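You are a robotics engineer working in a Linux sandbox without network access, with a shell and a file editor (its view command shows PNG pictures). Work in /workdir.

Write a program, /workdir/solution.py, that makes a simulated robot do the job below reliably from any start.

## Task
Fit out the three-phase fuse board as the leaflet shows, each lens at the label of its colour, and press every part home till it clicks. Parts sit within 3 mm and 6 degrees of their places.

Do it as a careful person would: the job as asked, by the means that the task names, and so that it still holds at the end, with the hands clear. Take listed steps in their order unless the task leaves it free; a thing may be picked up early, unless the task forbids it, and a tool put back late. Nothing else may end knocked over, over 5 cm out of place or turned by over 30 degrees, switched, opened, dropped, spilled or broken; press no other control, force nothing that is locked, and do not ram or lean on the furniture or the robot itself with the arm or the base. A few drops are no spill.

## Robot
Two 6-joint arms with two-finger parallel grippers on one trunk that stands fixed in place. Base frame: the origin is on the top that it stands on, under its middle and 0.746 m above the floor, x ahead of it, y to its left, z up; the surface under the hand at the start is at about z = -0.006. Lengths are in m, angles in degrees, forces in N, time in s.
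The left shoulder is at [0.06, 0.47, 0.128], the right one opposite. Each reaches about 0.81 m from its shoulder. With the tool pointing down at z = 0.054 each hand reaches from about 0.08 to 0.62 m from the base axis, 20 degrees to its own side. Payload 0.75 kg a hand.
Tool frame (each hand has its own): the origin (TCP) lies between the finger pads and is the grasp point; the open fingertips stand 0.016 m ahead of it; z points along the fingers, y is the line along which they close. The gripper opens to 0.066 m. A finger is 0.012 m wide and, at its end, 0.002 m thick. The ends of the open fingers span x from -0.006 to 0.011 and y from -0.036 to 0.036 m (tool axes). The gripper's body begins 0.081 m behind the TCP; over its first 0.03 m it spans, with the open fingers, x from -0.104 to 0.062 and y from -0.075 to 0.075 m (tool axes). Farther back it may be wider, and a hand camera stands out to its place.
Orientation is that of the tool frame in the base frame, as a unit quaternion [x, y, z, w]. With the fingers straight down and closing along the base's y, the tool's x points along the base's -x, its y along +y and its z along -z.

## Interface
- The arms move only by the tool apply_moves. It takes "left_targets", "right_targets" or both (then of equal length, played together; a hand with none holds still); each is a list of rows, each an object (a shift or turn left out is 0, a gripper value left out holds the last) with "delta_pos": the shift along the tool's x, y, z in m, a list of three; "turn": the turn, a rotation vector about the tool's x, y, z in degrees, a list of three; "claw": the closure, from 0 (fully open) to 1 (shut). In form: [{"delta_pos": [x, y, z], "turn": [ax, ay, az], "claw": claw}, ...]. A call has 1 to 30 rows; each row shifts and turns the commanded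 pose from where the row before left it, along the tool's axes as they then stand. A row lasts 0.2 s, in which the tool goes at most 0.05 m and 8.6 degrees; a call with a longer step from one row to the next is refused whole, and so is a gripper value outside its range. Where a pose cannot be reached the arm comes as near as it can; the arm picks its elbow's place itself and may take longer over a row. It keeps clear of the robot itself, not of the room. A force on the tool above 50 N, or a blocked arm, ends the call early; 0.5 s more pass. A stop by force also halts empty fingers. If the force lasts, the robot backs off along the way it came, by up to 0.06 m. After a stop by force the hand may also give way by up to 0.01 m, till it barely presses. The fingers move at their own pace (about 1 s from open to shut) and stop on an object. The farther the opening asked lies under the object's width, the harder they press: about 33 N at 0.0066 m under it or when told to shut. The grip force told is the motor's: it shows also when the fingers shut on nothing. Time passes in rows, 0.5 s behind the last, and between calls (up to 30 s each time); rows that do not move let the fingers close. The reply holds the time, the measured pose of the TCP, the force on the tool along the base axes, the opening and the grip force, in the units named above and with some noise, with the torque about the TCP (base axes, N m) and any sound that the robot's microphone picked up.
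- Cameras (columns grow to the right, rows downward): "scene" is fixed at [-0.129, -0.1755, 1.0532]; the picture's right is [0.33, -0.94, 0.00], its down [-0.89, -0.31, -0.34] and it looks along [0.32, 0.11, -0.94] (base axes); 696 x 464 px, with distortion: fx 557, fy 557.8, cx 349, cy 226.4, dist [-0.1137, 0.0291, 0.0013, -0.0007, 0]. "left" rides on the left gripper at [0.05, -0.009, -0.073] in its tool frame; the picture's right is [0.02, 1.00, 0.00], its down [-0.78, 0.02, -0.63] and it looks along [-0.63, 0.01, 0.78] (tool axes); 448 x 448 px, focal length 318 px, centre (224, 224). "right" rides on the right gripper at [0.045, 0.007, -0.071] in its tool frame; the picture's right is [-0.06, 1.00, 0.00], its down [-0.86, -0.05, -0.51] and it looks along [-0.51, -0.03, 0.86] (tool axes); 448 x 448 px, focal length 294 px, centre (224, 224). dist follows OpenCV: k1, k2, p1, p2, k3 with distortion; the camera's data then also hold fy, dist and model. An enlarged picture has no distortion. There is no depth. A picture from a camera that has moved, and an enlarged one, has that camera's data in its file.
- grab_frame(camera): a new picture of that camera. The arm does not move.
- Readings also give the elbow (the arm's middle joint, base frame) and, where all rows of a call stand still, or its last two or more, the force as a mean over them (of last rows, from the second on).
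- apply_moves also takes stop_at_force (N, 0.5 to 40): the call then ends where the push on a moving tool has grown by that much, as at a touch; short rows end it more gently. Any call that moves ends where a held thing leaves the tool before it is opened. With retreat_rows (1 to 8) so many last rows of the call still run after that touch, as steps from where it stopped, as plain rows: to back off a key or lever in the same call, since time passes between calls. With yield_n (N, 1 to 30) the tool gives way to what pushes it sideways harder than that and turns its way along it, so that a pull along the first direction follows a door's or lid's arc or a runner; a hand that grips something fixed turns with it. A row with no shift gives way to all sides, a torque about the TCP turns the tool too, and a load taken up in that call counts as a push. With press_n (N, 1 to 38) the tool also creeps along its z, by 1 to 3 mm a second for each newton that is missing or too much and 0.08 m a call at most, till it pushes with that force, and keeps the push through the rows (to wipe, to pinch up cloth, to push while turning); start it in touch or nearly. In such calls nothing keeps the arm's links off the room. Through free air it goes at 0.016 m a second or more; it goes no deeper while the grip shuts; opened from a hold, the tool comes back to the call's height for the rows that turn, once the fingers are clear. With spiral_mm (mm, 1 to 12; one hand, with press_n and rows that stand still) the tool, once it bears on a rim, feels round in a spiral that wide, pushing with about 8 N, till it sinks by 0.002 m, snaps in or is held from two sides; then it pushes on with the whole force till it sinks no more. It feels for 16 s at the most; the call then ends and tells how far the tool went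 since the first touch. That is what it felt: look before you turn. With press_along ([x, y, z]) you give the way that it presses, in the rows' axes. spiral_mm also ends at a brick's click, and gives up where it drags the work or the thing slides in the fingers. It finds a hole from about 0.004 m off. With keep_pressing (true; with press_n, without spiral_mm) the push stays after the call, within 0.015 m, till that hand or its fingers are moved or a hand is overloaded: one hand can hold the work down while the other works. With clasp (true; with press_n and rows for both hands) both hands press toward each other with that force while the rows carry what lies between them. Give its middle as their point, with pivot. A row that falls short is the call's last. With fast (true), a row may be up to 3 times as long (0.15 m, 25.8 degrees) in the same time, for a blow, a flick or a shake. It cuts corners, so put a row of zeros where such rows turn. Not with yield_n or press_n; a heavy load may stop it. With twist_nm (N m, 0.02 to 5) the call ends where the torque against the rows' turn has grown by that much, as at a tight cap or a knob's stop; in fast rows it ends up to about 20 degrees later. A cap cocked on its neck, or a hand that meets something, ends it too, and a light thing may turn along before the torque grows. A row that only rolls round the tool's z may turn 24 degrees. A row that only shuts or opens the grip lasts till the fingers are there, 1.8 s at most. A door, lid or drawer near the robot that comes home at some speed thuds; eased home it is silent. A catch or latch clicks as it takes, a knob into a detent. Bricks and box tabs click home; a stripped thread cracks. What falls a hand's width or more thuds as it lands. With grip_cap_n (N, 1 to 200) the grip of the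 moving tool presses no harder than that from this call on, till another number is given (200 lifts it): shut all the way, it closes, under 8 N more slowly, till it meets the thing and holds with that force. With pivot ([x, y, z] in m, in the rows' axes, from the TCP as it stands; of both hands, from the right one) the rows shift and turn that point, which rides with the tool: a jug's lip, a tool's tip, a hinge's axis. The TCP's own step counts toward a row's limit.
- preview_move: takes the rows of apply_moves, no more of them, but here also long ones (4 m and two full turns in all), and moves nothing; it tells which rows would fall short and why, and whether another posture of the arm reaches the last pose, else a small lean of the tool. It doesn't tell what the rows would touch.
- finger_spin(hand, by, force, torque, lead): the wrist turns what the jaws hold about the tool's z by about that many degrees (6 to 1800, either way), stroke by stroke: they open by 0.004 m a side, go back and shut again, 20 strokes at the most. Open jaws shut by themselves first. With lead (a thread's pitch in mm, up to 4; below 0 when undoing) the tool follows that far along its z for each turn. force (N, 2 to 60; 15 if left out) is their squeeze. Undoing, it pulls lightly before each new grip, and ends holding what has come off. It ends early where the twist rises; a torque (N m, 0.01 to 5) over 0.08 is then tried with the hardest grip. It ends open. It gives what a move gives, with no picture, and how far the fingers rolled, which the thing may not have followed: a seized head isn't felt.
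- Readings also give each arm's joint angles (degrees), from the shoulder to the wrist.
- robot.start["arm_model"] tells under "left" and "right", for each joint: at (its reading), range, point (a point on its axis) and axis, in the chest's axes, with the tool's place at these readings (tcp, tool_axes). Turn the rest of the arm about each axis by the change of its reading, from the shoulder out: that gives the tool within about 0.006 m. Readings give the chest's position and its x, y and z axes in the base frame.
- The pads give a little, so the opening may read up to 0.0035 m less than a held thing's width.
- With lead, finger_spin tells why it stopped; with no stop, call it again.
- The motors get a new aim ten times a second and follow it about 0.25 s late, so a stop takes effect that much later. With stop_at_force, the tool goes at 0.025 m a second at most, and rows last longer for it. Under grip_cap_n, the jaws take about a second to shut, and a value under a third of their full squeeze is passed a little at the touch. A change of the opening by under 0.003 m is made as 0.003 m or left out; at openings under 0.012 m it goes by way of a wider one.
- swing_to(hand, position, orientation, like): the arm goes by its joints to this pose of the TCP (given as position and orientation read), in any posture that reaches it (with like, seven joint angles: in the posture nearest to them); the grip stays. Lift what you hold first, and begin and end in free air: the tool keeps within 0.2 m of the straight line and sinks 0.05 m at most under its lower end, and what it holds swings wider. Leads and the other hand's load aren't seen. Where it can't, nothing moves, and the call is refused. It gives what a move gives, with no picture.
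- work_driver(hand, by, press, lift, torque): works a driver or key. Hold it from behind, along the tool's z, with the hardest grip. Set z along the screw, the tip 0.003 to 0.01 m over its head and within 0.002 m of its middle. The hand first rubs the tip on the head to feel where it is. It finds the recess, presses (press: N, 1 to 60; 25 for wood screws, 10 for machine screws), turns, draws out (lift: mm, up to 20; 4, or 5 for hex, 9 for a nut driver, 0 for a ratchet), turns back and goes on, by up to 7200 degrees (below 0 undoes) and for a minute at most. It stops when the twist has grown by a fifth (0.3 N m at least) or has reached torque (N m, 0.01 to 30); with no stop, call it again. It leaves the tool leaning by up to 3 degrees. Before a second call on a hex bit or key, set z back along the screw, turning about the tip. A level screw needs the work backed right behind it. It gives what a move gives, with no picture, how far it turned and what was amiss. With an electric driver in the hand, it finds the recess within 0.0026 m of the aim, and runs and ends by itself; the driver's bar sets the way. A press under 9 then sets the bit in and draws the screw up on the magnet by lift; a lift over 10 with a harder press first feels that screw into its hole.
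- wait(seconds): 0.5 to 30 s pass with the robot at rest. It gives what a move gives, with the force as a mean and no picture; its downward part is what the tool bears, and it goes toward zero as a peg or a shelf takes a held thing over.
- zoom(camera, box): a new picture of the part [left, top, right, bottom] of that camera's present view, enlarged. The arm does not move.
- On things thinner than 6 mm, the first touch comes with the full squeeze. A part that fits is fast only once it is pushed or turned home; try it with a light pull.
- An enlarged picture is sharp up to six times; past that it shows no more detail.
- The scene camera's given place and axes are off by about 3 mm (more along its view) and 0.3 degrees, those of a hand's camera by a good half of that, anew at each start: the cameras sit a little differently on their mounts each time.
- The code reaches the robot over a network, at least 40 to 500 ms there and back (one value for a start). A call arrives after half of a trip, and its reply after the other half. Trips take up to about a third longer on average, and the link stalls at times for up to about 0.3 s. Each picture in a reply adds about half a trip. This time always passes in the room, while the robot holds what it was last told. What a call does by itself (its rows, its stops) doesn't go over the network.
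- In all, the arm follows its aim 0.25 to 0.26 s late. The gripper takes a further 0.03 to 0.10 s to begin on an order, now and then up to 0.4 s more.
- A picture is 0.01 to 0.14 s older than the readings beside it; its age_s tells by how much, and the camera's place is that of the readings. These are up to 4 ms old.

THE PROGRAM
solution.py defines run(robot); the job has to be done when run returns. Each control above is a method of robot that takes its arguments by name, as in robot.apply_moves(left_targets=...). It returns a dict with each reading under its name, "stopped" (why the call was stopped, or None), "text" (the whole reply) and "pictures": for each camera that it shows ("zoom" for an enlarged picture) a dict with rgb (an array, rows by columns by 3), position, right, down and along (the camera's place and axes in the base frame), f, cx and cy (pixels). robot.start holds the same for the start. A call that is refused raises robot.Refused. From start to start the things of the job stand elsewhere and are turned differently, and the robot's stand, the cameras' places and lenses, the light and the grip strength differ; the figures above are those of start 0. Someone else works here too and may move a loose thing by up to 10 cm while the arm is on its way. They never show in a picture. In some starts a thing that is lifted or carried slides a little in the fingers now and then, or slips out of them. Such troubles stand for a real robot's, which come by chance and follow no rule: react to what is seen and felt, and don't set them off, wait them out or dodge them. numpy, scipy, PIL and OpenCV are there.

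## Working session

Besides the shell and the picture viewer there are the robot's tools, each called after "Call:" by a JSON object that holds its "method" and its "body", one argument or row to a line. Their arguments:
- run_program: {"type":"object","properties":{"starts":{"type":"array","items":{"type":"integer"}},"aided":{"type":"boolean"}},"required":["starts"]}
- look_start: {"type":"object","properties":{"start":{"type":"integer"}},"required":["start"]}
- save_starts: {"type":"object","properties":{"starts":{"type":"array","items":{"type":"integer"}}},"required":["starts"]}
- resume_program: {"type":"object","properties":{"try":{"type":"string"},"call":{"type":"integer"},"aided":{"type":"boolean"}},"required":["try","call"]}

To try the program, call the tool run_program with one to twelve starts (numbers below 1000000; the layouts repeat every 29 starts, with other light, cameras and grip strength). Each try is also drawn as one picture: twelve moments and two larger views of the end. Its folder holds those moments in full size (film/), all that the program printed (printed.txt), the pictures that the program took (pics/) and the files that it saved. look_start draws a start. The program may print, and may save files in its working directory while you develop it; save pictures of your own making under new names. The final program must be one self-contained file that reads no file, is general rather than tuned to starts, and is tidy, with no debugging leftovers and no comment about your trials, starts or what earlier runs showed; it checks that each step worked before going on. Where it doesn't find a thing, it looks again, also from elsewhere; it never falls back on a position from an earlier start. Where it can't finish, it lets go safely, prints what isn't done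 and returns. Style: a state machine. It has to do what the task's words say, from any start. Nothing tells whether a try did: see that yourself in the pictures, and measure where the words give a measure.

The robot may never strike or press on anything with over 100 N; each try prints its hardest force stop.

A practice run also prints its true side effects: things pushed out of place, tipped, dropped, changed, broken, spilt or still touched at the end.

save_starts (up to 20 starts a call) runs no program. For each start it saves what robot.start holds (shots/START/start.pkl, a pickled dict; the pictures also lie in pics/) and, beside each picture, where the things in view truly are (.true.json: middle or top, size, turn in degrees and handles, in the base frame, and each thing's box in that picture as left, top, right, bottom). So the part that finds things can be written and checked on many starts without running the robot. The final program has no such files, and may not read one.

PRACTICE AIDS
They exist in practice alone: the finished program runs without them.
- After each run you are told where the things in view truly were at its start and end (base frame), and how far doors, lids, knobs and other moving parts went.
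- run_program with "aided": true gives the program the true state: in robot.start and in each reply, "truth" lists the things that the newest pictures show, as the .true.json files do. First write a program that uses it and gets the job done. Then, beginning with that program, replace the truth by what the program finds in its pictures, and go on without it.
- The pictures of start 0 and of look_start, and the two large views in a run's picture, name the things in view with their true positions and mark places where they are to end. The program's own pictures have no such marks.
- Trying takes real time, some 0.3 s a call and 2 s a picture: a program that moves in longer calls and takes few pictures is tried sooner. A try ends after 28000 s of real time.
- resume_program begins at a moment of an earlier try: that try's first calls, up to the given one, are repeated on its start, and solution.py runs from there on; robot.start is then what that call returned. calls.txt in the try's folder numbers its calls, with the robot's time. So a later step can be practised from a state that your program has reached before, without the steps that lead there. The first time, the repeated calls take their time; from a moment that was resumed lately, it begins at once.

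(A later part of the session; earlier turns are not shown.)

```bash
cd /workdir && cat src/f_arm.py; grep -h "feel" runs/022_*/log.txt | awk '{print}' | wc -l
```

```text
# ---------------------------------------------------------------- an arm

WIDEST = 0.066
SAG = np.array([0, 0.148, 0.14, 0.6, 0.45, 0])          # degrees per N m of weight
STICK = np.array([0.33, 0.12, 0.11, 0.13, 0.11, 0.27])  # degrees by which friction holds a joint back
STICK_LOADED = np.array([0, 0.083, 0.08, 0, 0, 0])      # more of that per N m of weight
STIFFNESS = np.array([43, 265, 227, 10, 37, 10])        # N m per radian


class Arm:
    """Moves one arm to true poses, allowing for its joints' play, sag and friction.

    errors holds the joints' offsets (degrees), the shift of the arm's foot (m) and the shift (m)
    and turn (rad) of the camera on the hand. The calibration keeps it up to date.
    """

    def __init__(self, robot, side):
        self.robot, self.side = robot, side
        model, chest = robot.start["arm_model"][side], np.array(robot.start["chest position"])
        self.kin = Kinematics(model, chest)
        tool = pose(Rotation.from_matrix(np.transpose(model["tool_axes"])).as_matrix(), model["tcp"] + chest)
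        self.mount = inv(tool) @ View(robot.start["pictures"][side]).T
        self.errors = np.zeros(15)
        self.bias, self.drift = np.zeros((2, 6)), np.zeros(6)
        self.latched, self.failures = 0, []
        self.read(robot.start)
        self.aim, self.aim_known = self.q.copy(), False
        self.home = self.joints(pose(DOWN, self.kin.shoulder + [0.19, 0, 0.1]))[0]

    def read(self, reply):
        self.reply = reply
        axes = Rotation.from_quat(reply[self.side + "_orientation"]).as_matrix()
        self.q = self.kin.joints(pose(axes, reply[self.side + "_position"]))[0]
        self.force = np.array(reply[self.side + "_force"])
        self.opening = reply[self.side + "_opening"]

    def call(self, control, **arguments):
        """Calls the robot, and counts the parts that are heard to click home or to pop loose."""
        reply = getattr(self.robot, control)(**arguments)
        sounds = " ".join(line for line in reply["text"].splitlines() if line.startswith("heard"))
        self.latched += sounds.count("snap") + sounds.count("click") - sounds.count("pop")
        return reply

    def true_pose(self, q, errors=None):
        errors = self.errors if errors is None else errors
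        return shift(errors[6:9]) @ self.kin.tool(q + errors[:6])

    def camera_pose(self, q, errors=None):
        errors = self.errors if errors is None else errors
        return self.true_pose(q, errors) @ nudged(self.mount, errors[9:])

    @property
    def T(self):
        return self.true_pose(self.q)

    def joints(self, T):
        """The readings at which the tool truly stands at T, and their room in degrees."""
        q, room = self.kin.joints(shift(-self.errors[6:9]) @ T)
        q = q - self.errors[:6]
        return q, np.minimum(room, np.minimum(q - self.kin.limits[:, 0], self.kin.limits[:, 1] - q).min(-1))

    def lag(self, q, way):
        """How far the joints rest from their aims after going that way (-1 to 1 each)."""
        weight = self.kin.gravity(q)
        learnt = (self.bias[0] * (1 - way) + self.bias[1] * (1 + way)) / 2
        return SAG * weight - way * (STICK + STICK_LOADED * np.abs(weight)) + learnt + self.drift

    def send(self, aims=(), opening=None, rest=0, **options):
        """Aims the joints at each of these in turn, a row each; returns whether all rows ran."""
        poses = self.kin.tool([self.aim] + list(aims))
        limit = 3 if options.get("fast") else 1
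        rows = []
        for A, B in zip(poses, poses[1:]):
            n = int(max(norm(B[:3, 3] - A[:3, 3]) / 0.049, norm(rotvec(inv(A) @ B)) / 8.5) / limit) + 1
            way = between(A, B, np.linspace(0, 1, n + 1))
            rows += [{"delta_pos": D[:3, 3].tolist(), "turn": rotvec(D).tolist()} for D in inv(way[:-1]) @ way[1:]]
        rows += [{"delta_pos": [0, 0, 0]} for _ in range(rest)]
        if opening is not None:
            rows[0]["claw"] = float(np.clip(1 - opening / WIDEST, 0, 1))
        self.aim = np.array(aims[-1]) if len(aims) else self.aim
        for first in range(0, len(rows), 30):
            self.read(self.call("apply_moves", **{self.side + "_targets": rows[first:first + 30]}, **options))
            if self.reply["stopped"] or "out of reach" in self.reply["text"]:
                self.aim, self.aim_known = self.q.copy(), False
                return False
        return True

    def follow(self, path, learn=False, strain=0, **options):
        """Takes the joints through these readings, a row each; in free air it can learn their lag.

        strain is added to the aims, to make the tool push.
        """
        path = np.asarray(path)
        ahead = path[np.minimum(np.arange(len(path)) + 1, len(path) - 1)]
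        way = np.tanh((ahead - np.vstack([self.q, self.q, path])[:len(path)]) / 0.06)
        self.drift = self.drift * 0.88 ** len(path)
        start = [self.q - self.lag(self.q, way[0])] if len(path) > 1 else np.zeros((0, 6))
        done = self.send(np.vstack([start, path - self.lag(path, way)]) + strain, **options)
        if done and learn:
            miss = np.clip(self.q - path[-1], -0.5, 0.5)
            self.bias = np.clip(self.bias + 0.12 * miss * np.clip([-way[-1], way[-1]], 0, 1), -0.5, 0.5)
            self.drift = self.drift + 0.7 * miss * np.abs(way[-1])
        return done

    def strain(self, force, point):
        """By how much the aims must lead the joints for the tool to push with that force at a point."""
        wrench = np.r_[force, np.cross(point - self.T[:3, 3], force)]
        return np.degrees(self.kin.jacobian(self.q).T @ wrench / STIFFNESS)

    def line(self, T, pace=0.012, **options):
        """Goes straight to T, pace metres a row."""
        step = difference(T, self.T)
        n = int(max(norm(step[:3]) / pace, np.degrees(norm(step[3:])) / 7)) + 1
        return self.follow(self.joints(between(self.T, T, np.arange(1, n + 1) / n))[0], **options)

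    def glide(self, path, **options):
        """Runs along a path of joint readings, easing in and out."""
        path = np.vstack([self.q, path])
        poses = self.kin.tool(path)
        steps = np.max([norm(np.diff(poses[:, :3, 3], axis=0)) / 0.05, norm(rotvec(inv(poses[:-1]) @ poses[1:])) / 15,
                        np.abs(np.diff(path, axis=0) / [9, 8, 9, 14, 12, 18]).max(1)], 0)
        gone = np.r_[0, np.cumsum(steps + 1e-9)]
        rows = np.arange(int(gone[-1]) + 3)
        progress = np.cumsum(np.minimum(np.minimum(rows, rows[::-1]) + 0.7, 2.5))
        places = progress / progress[-1] * gone[-1]
        return self.follow(np.transpose([np.interp(places, gone, joint) for joint in path.T]), fast=True, **options)

    def swing(self, q):
        """Aims the joints afresh, so that the aim is known again."""
        aim = q - self.lag(q, np.tanh((q - self.q) / 0.06))
        T = self.kin.tool(aim)
        self.read(self.call("swing_to", hand=self.side, position=T[:3, 3].tolist(), like=self.kin.as_read(aim),
                            orientation=Rotation.from_matrix(T[:3, :3]).as_quat().tolist()))
        self.aim, self.aim_known = aim, not self.reply["stopped"]

    def look(self, box=None):
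        """A picture from the hand's camera, or an enlarged part of one."""
        if box is None:
            view = View(self.call("grab_frame", camera=self.side)["pictures"][self.side])
        else:
            view = View(self.call("zoom", camera=self.side, box=[int(v) for v in box])["pictures"]["zoom"])
        self.q = self.kin.joints(view.T @ inv(self.mount))[0]
        view.arm, view.q, view.T = self, self.q, self.camera_pose(self.q)
        view.covered = view.silhouette(finger_shape(self.opening), self.T, view.f / 50)
        return view

    def find_fingertips(self):
        """Learns from a picture of the open fingers where the camera truly sits on the hand."""
        view = self.look()
        view.T, view.covered = self.mount, np.ones_like(view.covered)
        for side in SIDES:
            tip = view.project(np.array([2.7 * MM, side * self.opening / 2, 17 * MM]))
            cv2.circle(view.covered, tuple(tip.astype(int).tolist()), 45, 0, -1)
        fit = Fit(finger_shape(self.opening), np.eye(4), [view], certainty(0.004, 0.2), (14, 7, 3))
        note('tips', self.side, fit.support, fit.T[:3, 3] / MM)  #D
        if fit.support > 0.7:
            self.errors[9:12] = -fit.T[:3, 3]
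        return fit.support > 0.7


class Calibration:
    """Estimates the board's place and size together with the arms' errors (a Kalman filter)."""

    ARM_SPREAD = np.r_[0.5, 0.5, 0.6, 2.5, 2.5, 3, [3 * MM] * 3, [0.5 * MM] * 3, [np.radians(0.2)] * 3]

    def __init__(self, arms, board, scale):
        self.arms = list(arms)
        self.state = np.r_[board[:3, 3], rotvec(board)[2], scale, arms[0].errors, arms[1].errors]
        self.covariance = np.diag(np.r_[0.015, 0.015, 0.008, 2, 0.03, self.ARM_SPREAD, self.ARM_SPREAD] ** 2)

    @property
    def board(self):
        return pose(rot(self.state[3] * Z), self.state[:3])

    @property
    def scale(self):
        return self.state[4]

    def errors(self, state, arm):
        first = 5 + 15 * self.arms.index(arm)
        return state[first:first + 15]

    def learn(self, view, fit, scale):
        """Takes in a fit of the board, made at that scale; returns whether it was credible."""
        arm, seen = view.arm, inv(view.T) @ fit.T
        seen[:3, 3] *= 1 - 0.025 * seen[2, 3]  # blur eats into the dark board's edges, so that it looks farther

        def mismatch(state):
            found = pose(seen[:3, :3], seen[:3, 3] * state[4] / scale)
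            return difference(arm.camera_pose(view.q, self.errors(state, arm)) @ found,
                              pose(rot(state[3] * Z), state[:3]))

        to_board = lever(fit.T[:3, 3] - view.T[:3, 3])
        noise = inv(fit.information / 2 + certainty(0.1, 30)) + to_board @ inv(certainty(1.1 * MM, 0.25)) @ to_board.T
        miss = mismatch(self.state)
        slopes = np.array([(mismatch(self.state + 1e-5 * e) - miss) / 1e-5 for e in np.eye(len(self.state))]).T
        weight = inv(slopes @ self.covariance @ slopes.T + noise)
        self.surprise = miss @ weight @ miss  #D
        if miss @ weight @ miss > 50:
            return False
        gain = self.covariance @ slopes.T @ weight
        self.state = self.state - gain @ miss
        self.covariance = self.covariance - gain @ slopes @ self.covariance
        for each in self.arms:
            each.errors = self.errors(self.state, each)
        return True
754
```

```bash
cd /workdir && for r in 022_start75 022_start78 022_start86; do echo == $r; grep -n -B7 -A4 -E "force on the tool|stopped" runs/$r/log.txt | cut -c1-220 | head -40; done
```

```text
== 022_start75
125-117 t220 STATE approach
126-  refit 0.99 214.5 0.85 [-0.32 0.84 -0.27] [-0.04 0.78 0.42] 0.43
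127-119 t224 STATE grasp
128-  pre [-0.1 0.2 -20.2]
129-  feel [-0.6 -0.8 -3.9] [-1.0 -8.6 16.2]
130-  feel [-0.6 -1.4 -10.5] [-7.8 -11.4 36.0]
131-  blocked [-0.6 -1.3 -17.2] [-7.8 -11.4 36.0]
132:  [ 124 apply_moves ['stopped in row 1 (left hand): the force on the tool passed its limit at 58 N (the readings are from after the stop); the commanded pose is now the measured one']
133-125 t234 STATE search
134-  search [0.22 0.40 0.01] 0 5.08
135-  recognise base 1.02 1 234.6 1 [0.21 0.39 0.02]
136-  recognise lens 31.6 0.16 -42.1 1 [0.17 0.58 0.01]
== 022_start78
85-  feel [-0.63 0.37 0.26] [3.7 12.8 -1.3]
86-  at [-0.63 0.37 0.26] [-0.11 -0.11 0.11] [3.7 12.8 -1.3]
87-  closed 33.8 34.6
88-89 t154 STATE route
89-  hold 0.94 [0.16 0.20 0.21] [0.13 -0.20 0.25] -0.8
90-  route 0 9.65 50.8
91-90 t154 STATE align
92:  [ 91 apply_moves ['stopped in row 7 (right hand): the held thing left the tool; the commanded pose is now the measured one']
93:  PRINT align: the right arm was stopped on its way
94-91 t157 STATE recover
95-95 t162 STATE choose
96-  choose base 1 14.7 left [0.53 0.21 0.02] tilt 91.4 z(0,12)p90 lean 1.41
97-95 t162 STATE approach
--
520-475 t654 STATE grasp
521-  pre [1.9 -0.8 -20.7]
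522-  feel [1.2 -0.9 -0.1] [-1.5 5.7 4.8]
523-  feel [2.2 -0.9 -0.2] [-1.7 5.4 4.0]
524-  feel [1.7 -0.8 -0.6] [0.0 5.4 4.1]
525-  at [1.7 -0.8 -0.6] [0.01 0.32 0.14] [0.0 5.4 4.1]
526-  closed 47.4 48.1
527:  [ 482 apply_moves ['stopped in row 6 (left hand): the held thing left the tool; the commanded pose is now the measured one']
528:  PRINT grasp: the left arm was stopped
529-482 t664 STATE recover
530-486 t669 STATE choose
531-486 t669 STATE search
532-  search [0.18 0.16 0.01] 0 10.1
--
625-570 t790 STATE choose
626-  choose lens 1 35.1 right [0.22 -0.48 0.01] tilt 1.32 y(0,7)p10 lean 8.7
627-570 t790 STATE approach
628-  refit 1 63.2 1 [0.16 -0.99 -0.36] [0.18 0.77 -0.06] 1.18
629-572 t792 STATE grasp
630-  pre [1.3 1.3 -21.7]
631-  [ 575 apply_moves ["right hand out of reach, approached as far as the arm can: row 3 (row 3: the arm would meet the robot's body; short by 0.003 m and 0.0 degrees)"]
632:  PRINT grasp: the right arm was stopped
633-575 t796 STATE recover
634-579 t801 STATE choose
635-  choose lens 1 39.9 right [0.22 -0.49 0.01] tilt 1.11 y(0,8)p30 lean 31.1
636-579 t801 STATE approach
== 022_start86
770-  PRINT insert: the lens does not enter its seat
771-755 t982 STATE recover
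772-757 t985 STATE route
773-  hold 0.99 [-2.8 -0.1 -0.3] [0.4 2.9 0.1] -2.77
774-  route 0.23 8.21 48.0
775-758 t985 STATE set_down
776-  set down [0.12 -0.25 -0.00] 0 2.91
777:  [ 761 apply_moves ['stopped in row 4 (right hand): the force on the tool passed its limit at 58 N (the readings are from after the stop); the commanded pose is now the measured one']
778:  PRINT set_down: the right arm was stopped
779-761 t995 STATE recover
780-763 t997 STATE put_away
781-  put away [158 24 20]
782-  feel [0.9 1.2 6.7] [-1.3 0.6 2.7]
```

```bash
cd /workdir && grep -n -B9 -A3 -E "passed its limit" runs/022_start78/log.txt | cut -c1-200; sed -n 735,790p runs/022_start86/log.txt | cut -c1-200; ls runs/022_start86 | grep -E "v07[4-9]"
```

```text
635-  choose lens 1 39.9 right [0.22 -0.49 0.01] tilt 1.11 y(0,8)p30 lean 31.1
636-579 t801 STATE approach
637-  refit 1 64.1 1 [0.6 1.8 -0.2] [0.76 -0.12 -0.01] 1.64
638-581 t804 STATE grasp
639-  pre [0.8 0.1 -19.4]
640-  feel [-0.23 -0.05 0.28] [1.2 1.2 3.4]
641-  feel [-0.0 -0.1 -3.8] [2.4 7.0 18.5]
642-  feel [0.1 -0.3 -10.1] [1.3 12.0 45.2]
643-  blocked [0.1 -0.3 -10.1] [1.3 12.0 45.2]
644:  [ 587 apply_moves ['stopped in row 1 (right hand): the force on the tool passed its limit at 53 N (the readings are from after the stop); the commanded pose is now the measured one']
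645-588 t813 STATE search
646-  search [0.22 -0.50 0.01] 1 4.92
647-  recognise lens 0.26 1 65.0 1 [0.22 -0.48 0.01]
  push 0 [-6.2 -10.4 17.9] [-1.3 0.2 20.3] [0.41 0.32 -0.01]
  push 4 [5.7 6.9 26.0] [-1.3 0.2 20.3] [0.41 0.32 -0.01]
  push 8 [6.6 9.9 28.0] [-1.2 0.3 20.2] [0.56 0.49 0.01]
  hold 0.99 [-2.7 -0.0 -0.4] [0.5 2.1 0.0] -2.77
  board 0.88 1646.2 [0.23 -0.14 -0.51] [-0.07 0.36 0.16]
  peck -0.3 1.3 [-1.1 -0.8 20.3] 7.4
  push 0 [-10.5 -11.2 19.8] [-1.5 0.5 20.4] [0.17 0.34 0.17]
  push 4 [-7.0 -6.6 22.2] [-1.5 0.6 20.4] [0.17 0.34 0.17]
  push 8 [-2.8 -0.6 25.9] [-1.6 0.6 20.4] [0.17 0.34 0.17]
  hold 0.99 [-2.7 -0.0 -0.4] [0.4 2.2 0.0] -2.77
  board 0.89 1645.8 [0.41 -0.17 -0.42] [-0.08 0.38 0.12]
  peck -3 0 [1.2 0.4 20.3] 7.4
  push 0 [-9.1 -15.3 21.5] [-1.8 0.3 20.4] [0.40 0.16 0.13]
  push 4 [-3.4 -5.9 24.3] [-1.9 0.4 20.3] [0.40 0.16 0.13]
  push 8 [-9.3 -14.0 23.6] [-1.9 0.4 20.4] [0.17 0.07 -0.05]
  hold 0.99 [-2.7 -0.0 -0.4] [0.5 2.4 0.0] -2.77
  board 0.89 1637.0 [0.39 -0.21 -0.53] [-0.05 0.40 0.11]
  peck 2.6 0 [-4.5 0.5 20.3] 7.4
  push 0 [-1.8 -0.4 22.8] [-1.9 0.5 20.3] [0.3 1.2 0.1]
  push 4 [-5.3 -4.5 19.7] [-1.8 0.5 20.3] [0.2 1.1 -0.1]
  push 8 [4.5 9.9 20.8] [-1.7 0.5 20.4] [0.6 1.3 -0.0]
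  hold 0.99 [-2.7 -0.0 -0.4] [0.4 2.5 0.0] -2.77
  board 0.9 1621.5 [0.40 -0.01 -0.58] [-0.05 0.41 0.12]
  peck -1.5 -1.5 [-0.2 1.9 20.4] 7.4
  push 0 [-6.2 -10.9 20.8] [-2.0 0.5 20.7] [0.69 0.33 -0.03]
  push 4 [-4.2 -6.2 21.8] [-2.0 0.5 20.7] [0.44 0.39 -0.12]
  push 8 [-3.8 -6.8 22.5] [-2.0 0.5 20.7] [0.44 0.39 0.04]
  hold 0.99 [-2.7 -0.0 -0.4] [0.5 2.6 0.0] -2.77
  board 0.9 1628.2 [0.32 -0.00 -0.58] [-0.04 0.40 0.12]
  peck 1 1.5 [-3.0 -0.8 20.6] 7.4
  push 0 [-8.3 -6.2 19.5] [-2.1 0.8 20.7] [0.13 0.55 0.21]
  push 4 [2.0 8.4 20.9] [-2.0 0.8 20.6] [0.43 0.91 0.17]
  push 8 [-9.1 -6.4 21.9] [-2.0 0.8 20.6] [0.28 0.73 0.23]
  hold 0.99 [-2.7 -0.0 -0.4] [0.4 2.7 0.0] -2.77
  board 0.9 1627.1 [0.49 -0.22 -0.59] [-0.07 0.41 0.13]
  PRINT insert: the lens does not enter its seat
755 t982 STATE recover
757 t985 STATE route
  hold 0.99 [-2.8 -0.1 -0.3] [0.4 2.9 0.1] -2.77
  route 0.23 8.21 48.0
758 t985 STATE set_down
  set down [0.12 -0.25 -0.00] 0 2.91
  [ 761 apply_moves ['stopped in row 4 (right hand): the force on the tool passed its limit at 58 N (the readings are from after the stop); the commanded pose is now the measured one']
  PRINT set_down: the right arm was stopped
761 t995 STATE recover
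763 t997 STATE put_away
  put away [158 24 20]
  feel [0.9 1.2 6.7] [-1.3 0.6 2.7]
768 t1006 STATE search
  search [0.16 -0.02 0.01] 1 3.71
  recognise lens 154.5 1 75.4 1 [0.16 0.03 0.01]
  recognise carrier 5.43 0.26 -35.6 1 [0.24 0.03 0.04]
  recognise carrier 1.54 0.26 -37.4 1 [0.23 -0.00 0.04]
  recognise carrier 7.31 0.3 -26.6 0.94 [0.24 -0.04 0.06]
  recognise carrier 40.9 0.3 -25.4 0.79 [0.24 -0.07 0.06]
775 t1009 STATE choose
v0747_board.jpg
v0755_board.jpg
v0770_scan.jpg
v0771_zoom.jpg
v0772_zoom.jpg
v0773_zoom.jpg
v0774_zoom.jpg
v0775_zoom.jpg
v0778_refit.jpg
v0778_zoom.jpg
v0786_hold.jpg
v0790_meet.jpg
```

```bash
cd /workdir && cat src/g_terrain.py src/j_routes.py
```

```text
# ---------------------------------------------------------------- keeping clear

class Terrain:
    """The heights of the things on the table, on a grid."""

    CELL, CORNER, SIZE = 2.5 * MM, np.array([-0.25, -0.9]), np.array([460, 720])

    def __init__(self, level, things):
        heights = np.full(self.SIZE, level, np.float32)
        for shape, T in things:
            for corners, planes in zip(shape.corners, shape.planes):
                window = tuple(slice(index.min(), index.max() + 1) for index in self.cells(apply(T, corners)))
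                places = np.moveaxis(np.mgrid[window], 0, -1) * self.CELL + self.CORNER
                planes = planes @ inv(T) + [0, 0, 1e-9, 0]
                cuts = -(places @ planes[:, :2].T + planes[:, 3]) / planes[:, 2]
                top, bottom = cuts[..., planes[:, 2] > 0].min(-1), cuts[..., planes[:, 2] < 0].max(-1)
                heights[window] = np.maximum(heights[window], np.where(top > bottom, top, level))
        self.maps = {0: heights}

    def cells(self, points):
        index = np.clip((points[..., :2] - self.CORNER) / self.CELL + 0.5, 0, self.SIZE - 1).astype(int)
        return index[..., 0], index[..., 1]

    def height(self, points, margin=0):
        """The height of the highest thing within margin mm of each point."""
        if margin not in self.maps:
            self.maps[margin] = grown(self.maps[0], margin * MM / self.CELL)
        return self.maps[margin][self.cells(points)]

    def depth(self, points, margin=0):
        """How far the lowest of a set of points lies under that height."""
        return (self.height(points, margin) - points[..., 2]).max(-1)


def ring(corners, z):
    """Points round a level polygon that is mirrored in y."""
    corners = np.array(corners + [(x, -y) for x, y in corners[::-1]], float)
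    points = [np.linspace(a, b, int(norm(b - a) / 25) + 1, endpoint=False)
              for a, b in zip(corners, np.roll(corners, -1, 0))]
    return np.insert(np.vstack(points), 2, z, 1)


HAND_POINTS = MM * np.vstack([ring([(28, 60), (-26, 60)], -50), ring([(62, 18), (25, 75), (-35, 75)], -70),
                              ring([(-50, 70), (-108, 32)], -86), ring([(35, 50), (-112, 32)], -140),
                              ring([(40, 40), (-40, 40)], -200)])
# Balls round the hand (x, y, z, radius) that have to keep clear of the robot's feet.
HAND_BALLS = MM * np.array([(0, 36, 10, 13), (0, -36, 10, 13), (15, 68, -104, 37), (15, -68, -104, 37),
                            (-66, 0, -113, 53), (8, 0, -167, 33), (45, 0, -105, 30)])


def body_gap(arm, q):
    """How far the hand keeps from its arm's foot and from the mast's."""
    balls = apply(arm.kin.tool(q), HAND_BALLS[:, :3])
    posts = ((arm.kin.shoulder[:2], 0.017, 0.117), (arm.kin.shoulder[:2], 0.094, 0.064), (0, 0.068, 0.047))
    return np.min([np.hypot(norm(balls[..., :2] - place), np.maximum(balls[..., 2] - top, 0)) - radius - HAND_BALLS[:, 3]
                   for place, top, radius in posts], (0, -1))


def finger_points(opening):
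    """Points on the two fingers, for one opening or for each of several."""
    tip, root = FINGER[0].reshape(2, 4, 3)
    levels = tip + np.array([0, 0.1, 0.22, 0.38, 0.62, 1])[:, None, None] * (root - tip)
    points = MM * np.concatenate([levels, (levels[:, :2] + levels[:, 2:]) / 2], 1).reshape(-1, 3)
    points = points + np.asarray(opening)[..., None, None] / 2 * Y
    return np.concatenate([points, points * [1, -1, 1]], -2)


def clear_path(arm, goal, terrain, load):
    """Joint readings that lead to goal, with the shoulder raised so far that the hand passes over things."""
    points = np.vstack([HAND_POINTS, finger_points(WIDEST), load])
    raises = np.arange(0, 40, 1.5)[:, None] * np.eye(6)[1]
    straight = np.linspace(arm.q, goal, 30)
    bulge = np.sin(np.linspace(0, np.pi, 30))[:, None] * [0, 1, 1, 1, 1, 0]
    found = []
    for drawn_in in (0, 0.4, 0.8):
        paths = (straight + drawn_in * bulge * (arm.home - straight))[:, None] - raises
        depths = np.maximum(terrain.depth(apply(arm.true_pose(paths), points), 18), -body_gap(arm, paths)) + 0.014
        costs = 1000 * np.maximum(depths, 0) + raises[:, 1] / 10 + 1000 * (paths[..., 1] < arm.kin.limits[1, 0] + 3)
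        best = costs.argmin(1)
        best = np.minimum(np.maximum.accumulate(best), np.maximum.accumulate(best[::-1])[::-1])
        found.append((costs.min(1).max() + 2 * drawn_in, paths[np.arange(30), best]))
    path = min(found, key=lambda each: each[0])[1]
    return np.vstack([np.maximum(path, arm.kin.limits[:, 0] + 2), goal])


def viewpoint(arm, target, distance, terrain, way=-Z):
    """Joint readings at which the hand's camera looks at target about that way, and their cost."""
    leans = [0 * Z] + [rot(a * Z) @ X * lean for lean in (12, 24, 36) for a in range(0, 360, 30)]
    R = (rot(leans)[:, None] @ rot(np.arange(0, 360, 20)[:, None] * Z) @ DOWN).reshape(-1, 3, 3)
    rays = R @ unit(np.array([0, -0.2, 1]))
    tools = pose(R, target - distance * rays) @ inv(arm.mount)
    q, room = arm.joints(tools)
    blocked = terrain.depth(apply(tools, np.vstack([HAND_POINTS, finger_points(WIDEST)])), 18) > -0.02
    costs = angle(rays, way) + 0.08 * np.abs(q - arm.q).max(1) + 1000 * (blocked | (room < 8) | (body_gap(arm, q) < 0.02))
    return q[costs.argmin()], costs.min()


# ---------------------------------------------------------------- choosing grasps and routes

PAD = np.array([2.7, 0, 13]) * MM  # where a part is held between the fingers
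TIPS = np.array([2.7, 0, 17]) * MM
CLEARANCE = 0.011                  # by so much the fingers open wider than a part
STANDOFF = 0.045                   # from so far back the hand looks at a part before it takes it
ROUND_ABOUT = range(-180, 180, 15)
FROM_ABOVE = range(-60, 61, 10)
FROM_BELOW = range(120, 241, 15)
ASLANT = rot(-29 * X) @ Y  # level, when a base leans on its pins

# Where the pads' middle lies on the part, the axis along which they close, the width there, the
# height that the fingertips keep above, the hand's turns about that axis, and a penalty.
HOLDS = {
    "base": [((0, 0, 13), Y, 36, 2, FROM_ABOVE, 0), ((0, 0, 19), Y, 36, 2, FROM_ABOVE, 1.5),
             ((0, 0, 10), Y, 36, 2, FROM_BELOW, 1)]
    + [((24 * k, 0, 14), Y, 36, 2, ROUND_ABOUT, 3) for k in SIDES]
    + [((0, 9, 12), k * Z, 24, 0, range(-45, 46, 15), 1) for k in SIDES]
    + [((x, 0, 11), k * ASLANT, 42.4, 0, range(-45, 46, 15), 4 + abs(x) / 10) for k in SIDES for x in (-20, 0, 20)],
    "carrier": [((0, 0, 17), Y, 18, 12, range(-40, 41, 10), 0), ((0, 0, 18), X, 50, 12.5, FROM_ABOVE, 1),
                ((0, 0, 5), Y, 30, 1.5, FROM_ABOVE, 2), ((0, 0, 5), Y, 30, 0, FROM_BELOW, 1),
                ((0, 0, 5), X, 60, 0.5, ROUND_ABOUT, 2)]
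    + [((0, 9 * k, 5), X, 60, 0.5, range(-60 * k, -151 * k, -15 * k), 4) for k in SIDES]
    + [((0, 4, 13), k * Z, 26, 0, range(-30, 31, 15), 6) for k in SIDES],
    "lamp": [((0, 0, 5), Y, 37.6, 1.5, FROM_ABOVE, 0), ((0, 0, 14), Y, 24, 10.3, range(-40, 41, 10), 3),
             ((0, 0, -13), Y, 21.8, -24, range(90, 271, 15), 1)],
    "lens": [((0, 0, 8.5), Y, 32.6, 4, FROM_ABOVE, 0), ((0, 0, 6.5), Y, 32.6, 0, range(75, 286, 15), 0),
             ((0, 0, 11.5), Y, 32.6, 4, range(-30, 31, 15), 4)]}
# The tilt at which a part may be let go on the table, the tilt at which it comes to rest, and a penalty.
RELEASES = {"base": ((14, 29, 1), (29, 29, 0), (42, 29, 2)), "carrier": ((25, 43, 2), (43, 43, 0), (111, 111, 0), (130, 111, 2)),
            "lamp": ((0, 0, 0), (70, 70, 4)), "lens": ((0, 0, 0),)}
# The height of the fingertips and their opening when they press on a part from above.
PRESSES = {"base": (24, 0), "lamp": (9, 27), "carrier": (26, 0), "lens": (23.7, 14)}
SET_DOWN_COST, HAND_OVER_COST = 8, 22


def grasps(kind, scale):
    """The tool's poses in a part's frame, with the part's width and a penalty for each."""
    found = []
    for centre, closing, width, floor, pitches, penalty in HOLDS[kind]:
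        for pitch in pitches:
            approach = rot(pitch * closing) @ (-Y if abs(closing[2]) == 1 else unit(closing * closing[2] - Z))
            R = np.c_[np.cross(closing, approach), closing, approach]
            lowest = centre[2] * scale + 4 * approach[2] - 4.75 * abs(R[2, 0])
            place = np.array(centre) * scale + max(floor * scale - lowest, 0) * Z
            found.append((pose(R, place * MM) @ shift(-PAD), width * scale * MM, penalty))
    return [np.array(column) for column in zip(*found)]


def lean(tools):
    return angle(tools[..., :3, 2], -Z)


def effort(arm, tools, openings, fixed, loose=None):
    """How awkward each of these tool poses is: infinite where it is out of reach or blocked."""
    openings = np.broadcast_to(np.minimum(openings, WIDEST), tools.shape[:-2])
    costs = np.full(openings.shape, np.inf)
    wrists = apply(tools, -arm.kin.lengths[2] * Z) - arm.kin.shoulder
    near = (norm(wrists) < arm.kin.lengths[:2].sum()) & (wrists[..., 0] > 0.01) & (wrists[..., 2] > -0.08)
    chosen = np.argwhere(near)
    for first in range(0, len(chosen), 1000):
        batch = tuple(chosen[first:first + 1000].T)
        costs[batch] = awkwardness(arm, tools[batch], openings[batch], fixed, loose)
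    return costs


def awkwardness(arm, tools, openings, fixed, loose):
    """Weighs how near the joints come to their limits and the hand to things, at these poses and on the way there."""
    q, room = arm.joints(tools)
    gap = body_gap(arm, q)
    for beside in (shift(STANDOFF * Z) @ tools, tools @ shift(-STANDOFF * Z)):
        other, other_room = arm.joints(beside)
        room = np.minimum(np.minimum(room, other_room), 50 - np.abs(other - q).max(1))
        gap = np.minimum(gap, body_gap(arm, other))
    fingers, hand = apply(tools, finger_points(openings)), apply(tools, HAND_POINTS)
    cost = 0.3 * np.maximum(12 - room, 0) + 0.1 * np.maximum(30 - q[:, 4], 0) + np.maximum(1 - gap / 0.024, 0) ** 2 * 30
    for failure in arm.failures:
        cost += 8 * np.exp(-(norm(tools[:, :3, 3] - failure[:3, 3]) / 0.07) ** 2 - (norm(rotvec(inv(failure) @ tools)) / 30) ** 2)
    cost += np.clip(fixed.depth(fingers, 5) / 0.002, 0, 3) + np.clip(fixed.depth(hand, 18) / 0.005 + 3, 0, 3)
    if loose is not None:
        cost += np.clip(loose.depth(fingers) / 0.0012, 0, 25) + np.clip(loose.depth(fingers, 4) / 0.004, 0, 3)
        cost += np.clip(loose.depth(hand, 12) / 0.0003 + 10, 0, 200)
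    blocked = (room < 2.5) | (gap < -0.015) | (fixed.depth(fingers) > 0.001) | (fixed.depth(hand, 12) > -0.005)
    return np.where(blocked, np.inf, cost)


class Routes:
    """The ways by which a part of one kind gets to a seat: straight, by way of the table or by way of the other hand."""

    def __init__(self, kind, bench, arms):
        self.kind, self.bench, self.arms, self.shape = kind, bench, arms, bench.shapes[kind]
        self.holds, self.widths, self.penalties = grasps(kind, bench.scale)
        self.turns = turn(np.arange(0, 360, 15 if kind in ROUND else 180)[:, None] * Z)
        self.seats = np.array([bench.T @ bench.seat(kind, column) for column in range(3)])
        self.spots = self.level_spots()
        self.releases, self.rests, self.risks = self.placements()
        spins = turn(np.arange(0, 360, 90 if kind in ROUND else 180)[:, None] * Z)
        self.takers = (spins[:, None] @ self.holds).reshape(-1, 4, 4)
        self.meetings = pose([rot(a * Z) @ rot(b * X) @ rot(c * Z) for a in range(0, 360, 45) for b in range(15, 180, 30)
                              for c in range(0, 360, 30)], [0.25, 0, 0.22])
        self.putting = {arm: self.handling(arm, self.releases, self.holds, self.widths).min(1) for arm in arms}
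        self.regaining = {arm: self.handling(arm, self.rests, self.holds, self.widths).min(1) for arm in arms}
        self.taking = {arm: self.meeting(arm, self.takers) for arm in arms}
        self.clashes = self.clash(self.holds)

    def other(self, arm):
        return self.arms[1 - self.arms.index(arm)]

    def level_spots(self):
        """Places on level ground that have room for the part."""
        fixed, margin = self.bench.fixed, int(self.shape.radius / MM) + 6
        spots = np.array(list(itertools.product(np.arange(0.12, 0.42, 0.02), np.arange(-0.3, 0.31, 0.025), [0])))
        spots[:, 2] = fixed.height(spots, margin)
        level = spots[(spots[:, 2] - fixed.height(spots, -margin) < MM) & (spots[:, 2] < self.bench.T[2, 3] - 0.02)]
        spots = []
        for spot in level:
            if all(norm(spot - other) > 0.045 for other in spots):
                spots.append(spot)
        return np.array(spots)

    def placements(self):
        """Poses in which the part can be let go on level ground, those in which it then rests, and their penalties."""
        shape = self.shape

        def resting(spot, yaw, tilt):
            R = rot(yaw * Z) @ rot(tilt * X)
            return pose(R, spot - R @ shape.middle - np.min((shape.hull - shape.middle) @ R[2]) * Z)

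        found = [(resting(spot, yaw, release), resting(spot, yaw, rest), risk) for spot in self.spots
                 for release, rest, risk in RELEASES[self.kind] for yaw in range(0, 360 if release else 1, 30)]
        return [np.array(column) for column in zip(*found)]

    def handling(self, arm, poses, holds, widths, loose=None):
        """The cost of taking or leaving the part in each of these poses, for each turn and hold."""
        tools = poses[:, None, None] @ self.turns[:, None] @ holds
        return effort(arm, tools, widths + CLEARANCE, self.bench.fixed, loose) + 2 * (lean(tools) / 45) ** 2

    def seating(self, arm, column, holds, widths, short=0.0):
        """The cost of bringing the part so far short of home, for each turn and hold.

        The hand should stand upright and see the board.
        """
        tools = shift(short * Z) @ self.seats[column] @ self.turns[:, None] @ holds
        sight = angle((tools @ arm.mount)[..., :3, 2], -Z)
        unfit = (lean(tools) > 52) | (norm(apply(holds, PAD)[:, :2]) > 0.01)
        endways = holds[:, 0, 1] ** 2
        return (effort(arm, tools, widths + CLEARANCE, self.bench.fixed) + 10 * (lean(tools) / 45) ** 2 + 8 * endways
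                + 0.25 * np.maximum(sight - 50, 0) + np.where(unfit, np.inf, 0))

    def meeting(self, arm, holds):
        """The cost of holding the part in each pose in which the hands may meet."""
        tools = self.meetings[:, None] @ holds
        inward = -tools[..., 1, 2] * np.sign(arm.kin.shoulder[1])
        return effort(arm, tools, WIDEST, self.bench.fixed) + np.where(inward > 0.6, 2 * (lean(tools) / 90) ** 2, np.inf)

    def clash(self, holds):
        """Infinite for each pair of a giver's and a taker's hold that are in each other's way."""
        crossed = np.abs(holds[:, :3, 1] @ self.takers[:, :3, 1].T) < 0.3
        apart = norm(apply(holds, PAD)[:, None] - apply(self.takers, PAD)) > 0.021
        return np.where((crossed | apart) & (angle(holds[:, None, :3, 2], self.takers[:, :3, 2]) > 118), 0, np.inf)

    def onward(self, part, column):
        """What is left to do, as a cost: for each arm and hold, for each placement, and for each arm as a taker."""
        taken = np.zeros(len(self.rests), bool)
        for shape, T in self.bench.clutter(but=part):
            distances = norm(apply(self.rests, self.shape.middle) - apply(T, shape.middle))
            taken |= distances < shape.radius + self.shape.radius + 0.03
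        holding = {arm: self.seating(arm, column, self.holds, self.widths).min(0) for arm in self.arms}
        for _ in range(4):
            lying = np.min([(self.regaining[arm] + self.penalties + holding[arm]).min(1) for arm in self.arms], 0)
            lying = np.where(taken, np.inf, lying + self.risks + SET_DOWN_COST)
            taking = {arm: self.taking[arm] + np.resize(self.penalties + holding[arm], len(self.takers)) + HAND_OVER_COST
                      for arm in self.arms}
            for arm in self.arms:
                by_table = (self.putting[arm] + lying[:, None]).min(0)
                by_hand = [(giving + (taking[self.other(arm)] + clash).min(1)).min()
                           for giving, clash in zip(self.taking[arm].T, self.clashes)]
                holding[arm] = np.min([holding[arm], by_table, by_hand], 0)
        return holding, lying, taking

    def best_pick(self, part, column, moved=(0, 0, 0)):
        """The cost, the arm, the part's turn, the hold and the width with which a loose part is best taken for a seat."""
        holding, T = self.onward(part, column)[0], shift(moved) @ part.T
        loose = Terrain(-1, self.bench.clutter(but=part))
        costs = np.array([self.handling(arm, T[None], self.holds, self.widths, loose)[0] + self.penalties + holding[arm]
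                          for arm in self.arms])
        arm, spin, hold = np.unravel_index(costs.argmin(), costs.shape)
        return costs.min(), self.arms[arm], self.turns[spin], self.holds[hold], self.widths[hold]

    def best_nudge(self, part, column):
        """The cost, the arm and the tool's first and last pose for pushing a part to where it can be taken."""
        fixed, loose = self.bench.fixed, Terrain(-1, self.bench.clutter())
        middle, points = self.bench.middle(part), apply(part.T, self.shape.point)
        turns = [rot(yaw * Z) @ rot(pitch * Y) @ DOWN for yaw in range(0, 360, 30) for pitch in range(-45, 46, 15)]
        found = []
        for way in circle(1, 0, n=12):
            behind = middle - (np.max((middle - points) @ way) + 0.01) * way
            starts = np.vstack([pose(turns, behind + height * Z) for height in (-0.005, 0.005)]) @ shift(-TIPS)
            ends = shift(0.045 * way) @ starts
            scraping = max(fixed.depth(points + gone * way) for gone in np.arange(0, 0.036, 0.005))
            outlook = min(self.best_pick(part, column, 0.035 * way)[0], 40) + 100 * norm(middle + 0.035 * way - 0.25 * X)
            for arm in self.arms:
                costs = effort(arm, starts, 0, fixed, loose) + effort(arm, ends, 0, fixed) + 2 * (lean(starts) / 45) ** 2
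                found.append((costs.min() + outlook + scraping / 0.0003, arm, starts[costs.argmin()], ends[costs.argmin()]))
        return min(found, key=lambda each: each[0])

    def best_drop(self, part, arm):
        """The tool's pose, with the fingertips just over free ground, in which to let go of a part that has no route."""
        tools = pose(rot(np.arange(0, 360, 30)[:, None, None] * Z) @ DOWN, self.spots + 0.003 * Z) @ shift(-TIPS)
        costs = effort(arm, tools, WIDEST, self.bench.fixed) + 30 * norm(self.spots - 0.25 * X)
        for shape, T in self.bench.clutter(but=part):
            costs += 100 * np.exp(-(norm(self.spots - apply(T, shape.middle)) / 0.07) ** 2)
        return tools.reshape(-1, 4, 4)[costs.argmin()]

    def still_good(self, part, arm, hold, width):
        """Whether a hold can be reached on the part as it lies."""
        return np.isfinite(effort(arm, (part.T @ hold)[None], width + CLEARANCE, self.bench.fixed)[0])

    def next_steps(self, part, column, arm, hold, width):
        """For a held part, the best way to fit it, to set it down and to hand it over, each with its cost first."""
        _, lying, taking = self.onward(part, column)
        holds, widths = hold[None], np.array([width])
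        seat = np.min([self.seating(arm, column, holds, widths, short * MM) + 1.2 * short for short in (0, 2, 4)], 0)
        release = self.handling(arm, self.releases, holds, widths, Terrain(-1, self.bench.clutter(but=part)))[..., 0]
        release += np.minimum(lying, 500)[:, None]
        offer = self.meeting(arm, holds) + taking[self.other(arm)] + self.clash(holds)
        spot, spin = np.unravel_index(release.argmin(), release.shape)
        meeting, taker = np.unravel_index(offer.argmin(), offer.shape)
        return ((seat.min(), self.turns[seat.argmin()]),
                (release.min(), self.releases[spot] @ self.turns[spin], self.rests[spot]),
                (offer.min(), self.meetings[meeting], self.takers[taker], self.widths[taker % len(self.widths)]))


def best_press(bench, arms, kind, column):
    """The arm, the tool's pose in the part's frame and the opening with which to press on a part in its seat."""
    height, opening = np.array(PRESSES[kind]) * bench.scale * MM
    holds = np.array([pose(rot(yaw * Z) @ rot(pitch * Y) @ DOWN, (height + 4.75 * MM * np.sin(np.radians(abs(pitch)))) * Z)
                      for yaw in range(0, 360, 15) for pitch in range(-50, 51, 10)]) @ shift(-TIPS)
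    tools = bench.T @ bench.seat(kind, column) @ shift(0.013 * Z) @ holds
    costs = np.array([effort(arm, tools, opening, bench.fixed) + 10 * (lean(tools) / 45) ** 2 for arm in arms])
    arm, hold = np.unravel_index(costs.argmin(), costs.shape)
    return arms[arm], holds[hold], opening
```

```bash
cd /workdir && awk '/^41[5-9] t|^42[0-9] t/{f=1} /^45[0-9] t/{f=0} f' runs/022_start94/log.txt | grep -vE "push|board" | cut -c1-170 | head -50; cat exp/t_hold3.py; sed -n 95,211p src/d_view.py
```

```text
416 t588 STATE grasp
  pre [0.1 -0.1 -21.1]
  feel [0.41 0.34 0.31] [-1.9 6.3 2.8]
  feel [0.81 0.38 0.30] [-1.6 5.0 4.0]
  feel [0.76 0.83 0.62] [-2.0 6.7 4.3]
  at [0.76 0.83 0.62] [-0.00 -0.20 -0.19] [-2.0 6.7 4.3]
  closed 16.0 16.9
423 t598 STATE route
  hold 0.9 [-0.22 0.08 -0.81] [-0.27 0.44 0.13] -0.85
  route 4.6 12.3 49.0
424 t598 STATE align
  hover left [-75 48 35 23 91 104] lean 19.6
  hold 0.83 [2.6 0.0 0.9] [0.3 1.9 -0.3] -0.85
  hold 0.7 [5.8 0.0 3.5] [0.5 1.9 -0.4] -0.85
  miss 4.82 kin [0.1 -0.5 18.3] seen [-4.8 -0.1 17.4] [-0.23 0.31 -0.01]
  hold 0.62 [3.5 0.2 -0.3] [-1.1 2.5 -0.5] -0.85
  miss 4.32 kin [1.5 -0.9 14.6] seen [4.4 -0.1 17.3] [0.59 0.39 -0.60]
  hold 0.66 [6.8 0.1 0.7] [-1.6 3.0 -0.7] -0.85
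  miss 5.15 kin [-1.1 -0.2 17.1] seen [-5.0 0.2 16.6] [0.77 0.84 -0.08]
  hold 0.66 [10.0 0.1 2.2] [-1.3 1.1 -0.5] -0.85
  miss 3.31 kin [-0.3 0.0 21.0] seen [-3.7 0.1 20.4] [-0.1 -1.7 -0.1]
  PRINT align: the fuse carrier does not come over its seat
442 t616 STATE recover
444 t619 STATE route
  hold 0.52 [6.5 0.0 2.9] [0.8 -1.7 -0.1] -0.85
  PRINT route: the fuse carrier cannot be made out in the fingers
445 t619 STATE recover
446 t621 STATE route
  hold 0.53 [6.5 0.0 2.9] [0.8 -1.6 -0.1] -0.85
  PRINT route: the fuse carrier cannot be made out in the fingers
447 t621 STATE recover
448 t623 STATE route
  hold 0.52 [6.5 0.0 2.9] [0.8 -1.6 -0.1] -0.85
  PRINT route: the fuse carrier cannot be made out in the fingers
449 t623 STATE recover
import sys,time; sys.path.insert(0,'/workdir'); sys.path.insert(0,'/workdir/exp')
from t_rival2 import *
import re
ims=[]
cases=[('021_86',422,'hold'),('021_86',424,'badhold')]
d,L=logof('018_62'); cases+=[('018_62',r['n'],'badhold') for r in L['views'] if r['tag']=='badhold'][:2]
for run,n,tag in cases:
    v,rec=load(run,n,tag); b=benchof(run,rec); d,L=logof(run)
    kind=None
    for l in open(d+'/log.txt'):
        if l[0].isdigit() and int(l.split()[0])>n: break
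        if l.startswith('  choose'): kind=l.split()[1]
    class O: pass
    j=Job.__new__(Job); j.arm=O(); j.arm.T=rec['tool']; j.arm.opening=rec['opening']; j.arm.look=lambda: v
    j.routes=O(); j.routes.shape=b.shapes[kind]; j.part=O(); j.part.kind=kind
    H=inv(rec['items'][0])@rec['tool']; holds=grasps(kind,b.scale)[0]
    j.hold=j.planned_hold=min(holds,key=lambda h:norm(rotvec(inv(h)@H))+norm((h-H)[:3,3])/MM)
    t=time.process_time()
    try: j.measure_hold(); T=j.part.T; print(run,n,kind,'ok',rotvec(inv(j.planned_hold)@j.hold))
    except Mishap as e: print(run,n,e); T=rec['items'][0]
    print(time.process_time()-t)
    ims.append(draw(v,[(b.shapes[kind],T)],k=1))
grid(ims,4)
        if not self.count:
            return
        steps = np.arange(-int(reach) - 3, int(reach) + 4)
        line = self.pixels[:, None] + steps[None, :, None] * self.across[:, None]
        aside = (unit(self.along) * np.clip(norm(self.along) / 3, 1, 3)[:, None])[:, None]
        profile = sum(sample(view.rgb, line + k * aside) for k in (-1, 0, 1)) / 3
        change = profile[:, 2:] - profile[:, :-2]
        lighter = change.mean(2)
        step = np.sqrt(lighter ** 2 + 2 * np.sum((change - lighter[..., None]) ** 2, 2))
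        before, peak, after = step[:, :-2], step[:, 1:-1], step[:, 2:]
        self.offset = steps[2:-2] + np.clip(
            0.5 * (after - before) / np.maximum(2 * peak - before - after, 1e-6), -0.5, 0.5)
        contrast = peak / (profile[:, 2:-2].mean(2) + 40)
        strength = np.where((peak >= before) & (peak > after), np.clip((contrast - 0.025) / 0.12, 0, 1), 0)
        strength *= np.sqrt(peak / np.maximum(cv2.dilate(peak, np.ones((1, 7), np.uint8)), 1e-6))
        paler = profile[:, 3:-1].min(2) > profile[:, 1:-3].min(2)
        wrong = np.where(paler, self.pale[:, None], self.dark[:, None])
        self.strength = strength * np.where(wrong, 0.4, 1)

    def match(self, T, spread):
        """For each sample: the way to its likeliest edge in pixels, and how much that counts."""
        moved = np.sum((self.view.project(apply(T, self.points)) - self.pixels) * self.across, 1)
        miss = self.offset - moved[:, None]
        likely = self.strength / (1 + (miss / spread) ** 2) ** 2
        best = np.arange(self.count), likely.argmax(1)
        return miss[best], likely[best]

    def slopes(self, T):
        """How the samples move across their edges as the shape shifts and turns."""
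        world = apply(T, self.points)
        axes = self.view.T[:3, :3]
        local = (world - self.view.T[:3, 3]) @ axes
        depth = local[:, 2:]
        pull = np.c_[self.across, -np.sum(self.across * local[:, :2] / depth, 1)] * self.view.f / depth @ axes.T
        return np.c_[pull, np.cross(world - T[:3, 3], pull)]


class Fit:
    """A shape's pose as refined on the edges in some pictures.

    T is the pose, information what the pictures tell of it, support the share of the outline
    that lies on edges and seen the outline's length in pixels.
    """

    def __init__(self, shape, T, views, prior, reaches=(10, 5, 3), covered=None, expected=None):
        expected = T if expected is None else expected
        covered = covered or [view.covered for view in views]
        self.support, self.seen, self.information = 0.0, 0.0, np.zeros((6, 6))
        for reach in reaches:
            found = [Edges(shape, T, view, mask, reach) for view, mask in zip(views, covered)]
            found = [edges for edges in found if edges.count]
            for spread in np.geomspace(reach, max(reach / 2.5, 1.0), 4):
                self.information, pull = np.zeros((6, 6)), prior @ difference(expected, T)
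                for edges in found:
                    miss, likely = edges.match(T, spread)
                    slopes = edges.slopes(T)
                    weighted = slopes.T * (likely * edges.length / (6 * spread ** 2))
                    self.information += weighted @ slopes
                    pull += weighted @ miss
                T = nudged(T, np.linalg.solve(self.information + prior, pull))
        self.T = T
        self.seen = sum(edges.length.sum() for edges in found)
        self.share = max((edges.share for edges in found), default=0)
        if found:
            self.support = sum(edges.length @ np.minimum(1, 2 * edges.match(T, 2.0)[1]) for edges in found) / self.seen


BEARINGS = 16


def edge_maps(rgb, k):
    """For each bearing, where the picture (made k times as large) gets darker that way."""
    rgb = np.sqrt(cv2.resize(rgb, None, fx=k, fy=k, interpolation=cv2.INTER_AREA) + 10)
    gx, gy = (cv2.Sobel(rgb, cv2.CV_32F, *order, scale=0.125) for order in ((1, 0), (0, 1)))
    strongest = (gx ** 2 + gy ** 2).argmax(2)[..., None]
    pale = rgb.min(2)
    gx, gy = (np.take_along_axis(g, strongest, 2)[..., 0] for g in (gx, gy))
    sense = np.where(gx * cv2.Sobel(pale, cv2.CV_32F, 1, 0) + gy * cv2.Sobel(pale, cv2.CV_32F, 0, 1) > 0, -1, 1)
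    size = np.hypot(gx, gy) + 1e-6
    crest = (size / cv2.dilate(size, np.ones((3, 3), np.uint8))) ** 2
    weight = np.clip((size - 0.06) / 0.25, 0, 1) * crest
    maps = []
    for a in np.arange(BEARINGS) * 2 * np.pi / BEARINGS:
        match = (weight * np.maximum(sense * (gx * np.cos(a) + gy * np.sin(a)) / size, 0) ** 6).astype(np.float32)
        maps.append(cv2.blur(grown(match, 1), (3, 3)))
    return np.array(maps)


def bearing(across):
    return np.round(np.arctan2(across[..., 1], across[..., 0]) * BEARINGS / 2 / np.pi).astype(int) % BEARINGS


def coarse_poses(shape, T, view, covered, shift_px, turn_deg, zoom=0.0, count=3):
    """Poses near T, shifted, turned and scaled in the picture, at which the outline meets most edges."""
    edges = Edges(shape, T, view, covered, 0)
    if edges.count < 10:
        return [T]
    k = min(1.0, 16 / shift_px)
    maps = edge_maps(view.rgb, k)
    maps = np.maximum(maps, np.roll(maps, BEARINGS // 2, 0))
    reach, pad = int(shift_px * k), 80
    windows = np.lib.stride_tricks.sliding_window_view(
        np.pad(maps, ((0, 0), (pad, pad), (pad, pad))), (2 * reach + 1,) * 2, (1, 2))
    middle = edges.pixels.mean(0)
    arms = (edges.pixels - middle) @ [1, 1j]
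    step = 3 / (k * np.abs(arms).max())
    turns, sizes = (step * np.arange(-n, n + 1) for n in np.round(np.array([np.radians(turn_deg), zoom]) / step))
    found = []
    for a, size in itertools.product(turns, np.exp(sizes)):
        spots = (arms * size * np.exp(1j * a) + middle @ [1, 1j] + 0.5 + 0.5j) * k + (pad - reach) * (1 + 1j)
        score = np.tensordot(edges.length, windows[bearing(edges.across), spots.imag.astype(int), spots.real.astype(int)], 1)
        v, u = np.unravel_index(score.argmax(), score.shape)
        found.append((score[v, u], a, size, (u - reach) / k, (v - reach) / k))
    eye, ray = view.T[:3, 3], view.rays(middle)
    distance = norm(apply(T, edges.points) - eye).mean()
    return [pose(aligning(ray, view.rays(middle + (u, v))) @ rot(np.degrees(a) * ray), eye)
            @ shift(ray * distance * (1 / size - 1) - eye) @ T for _, a, size, u, v in sorted(found)[::-1][:count]]
```

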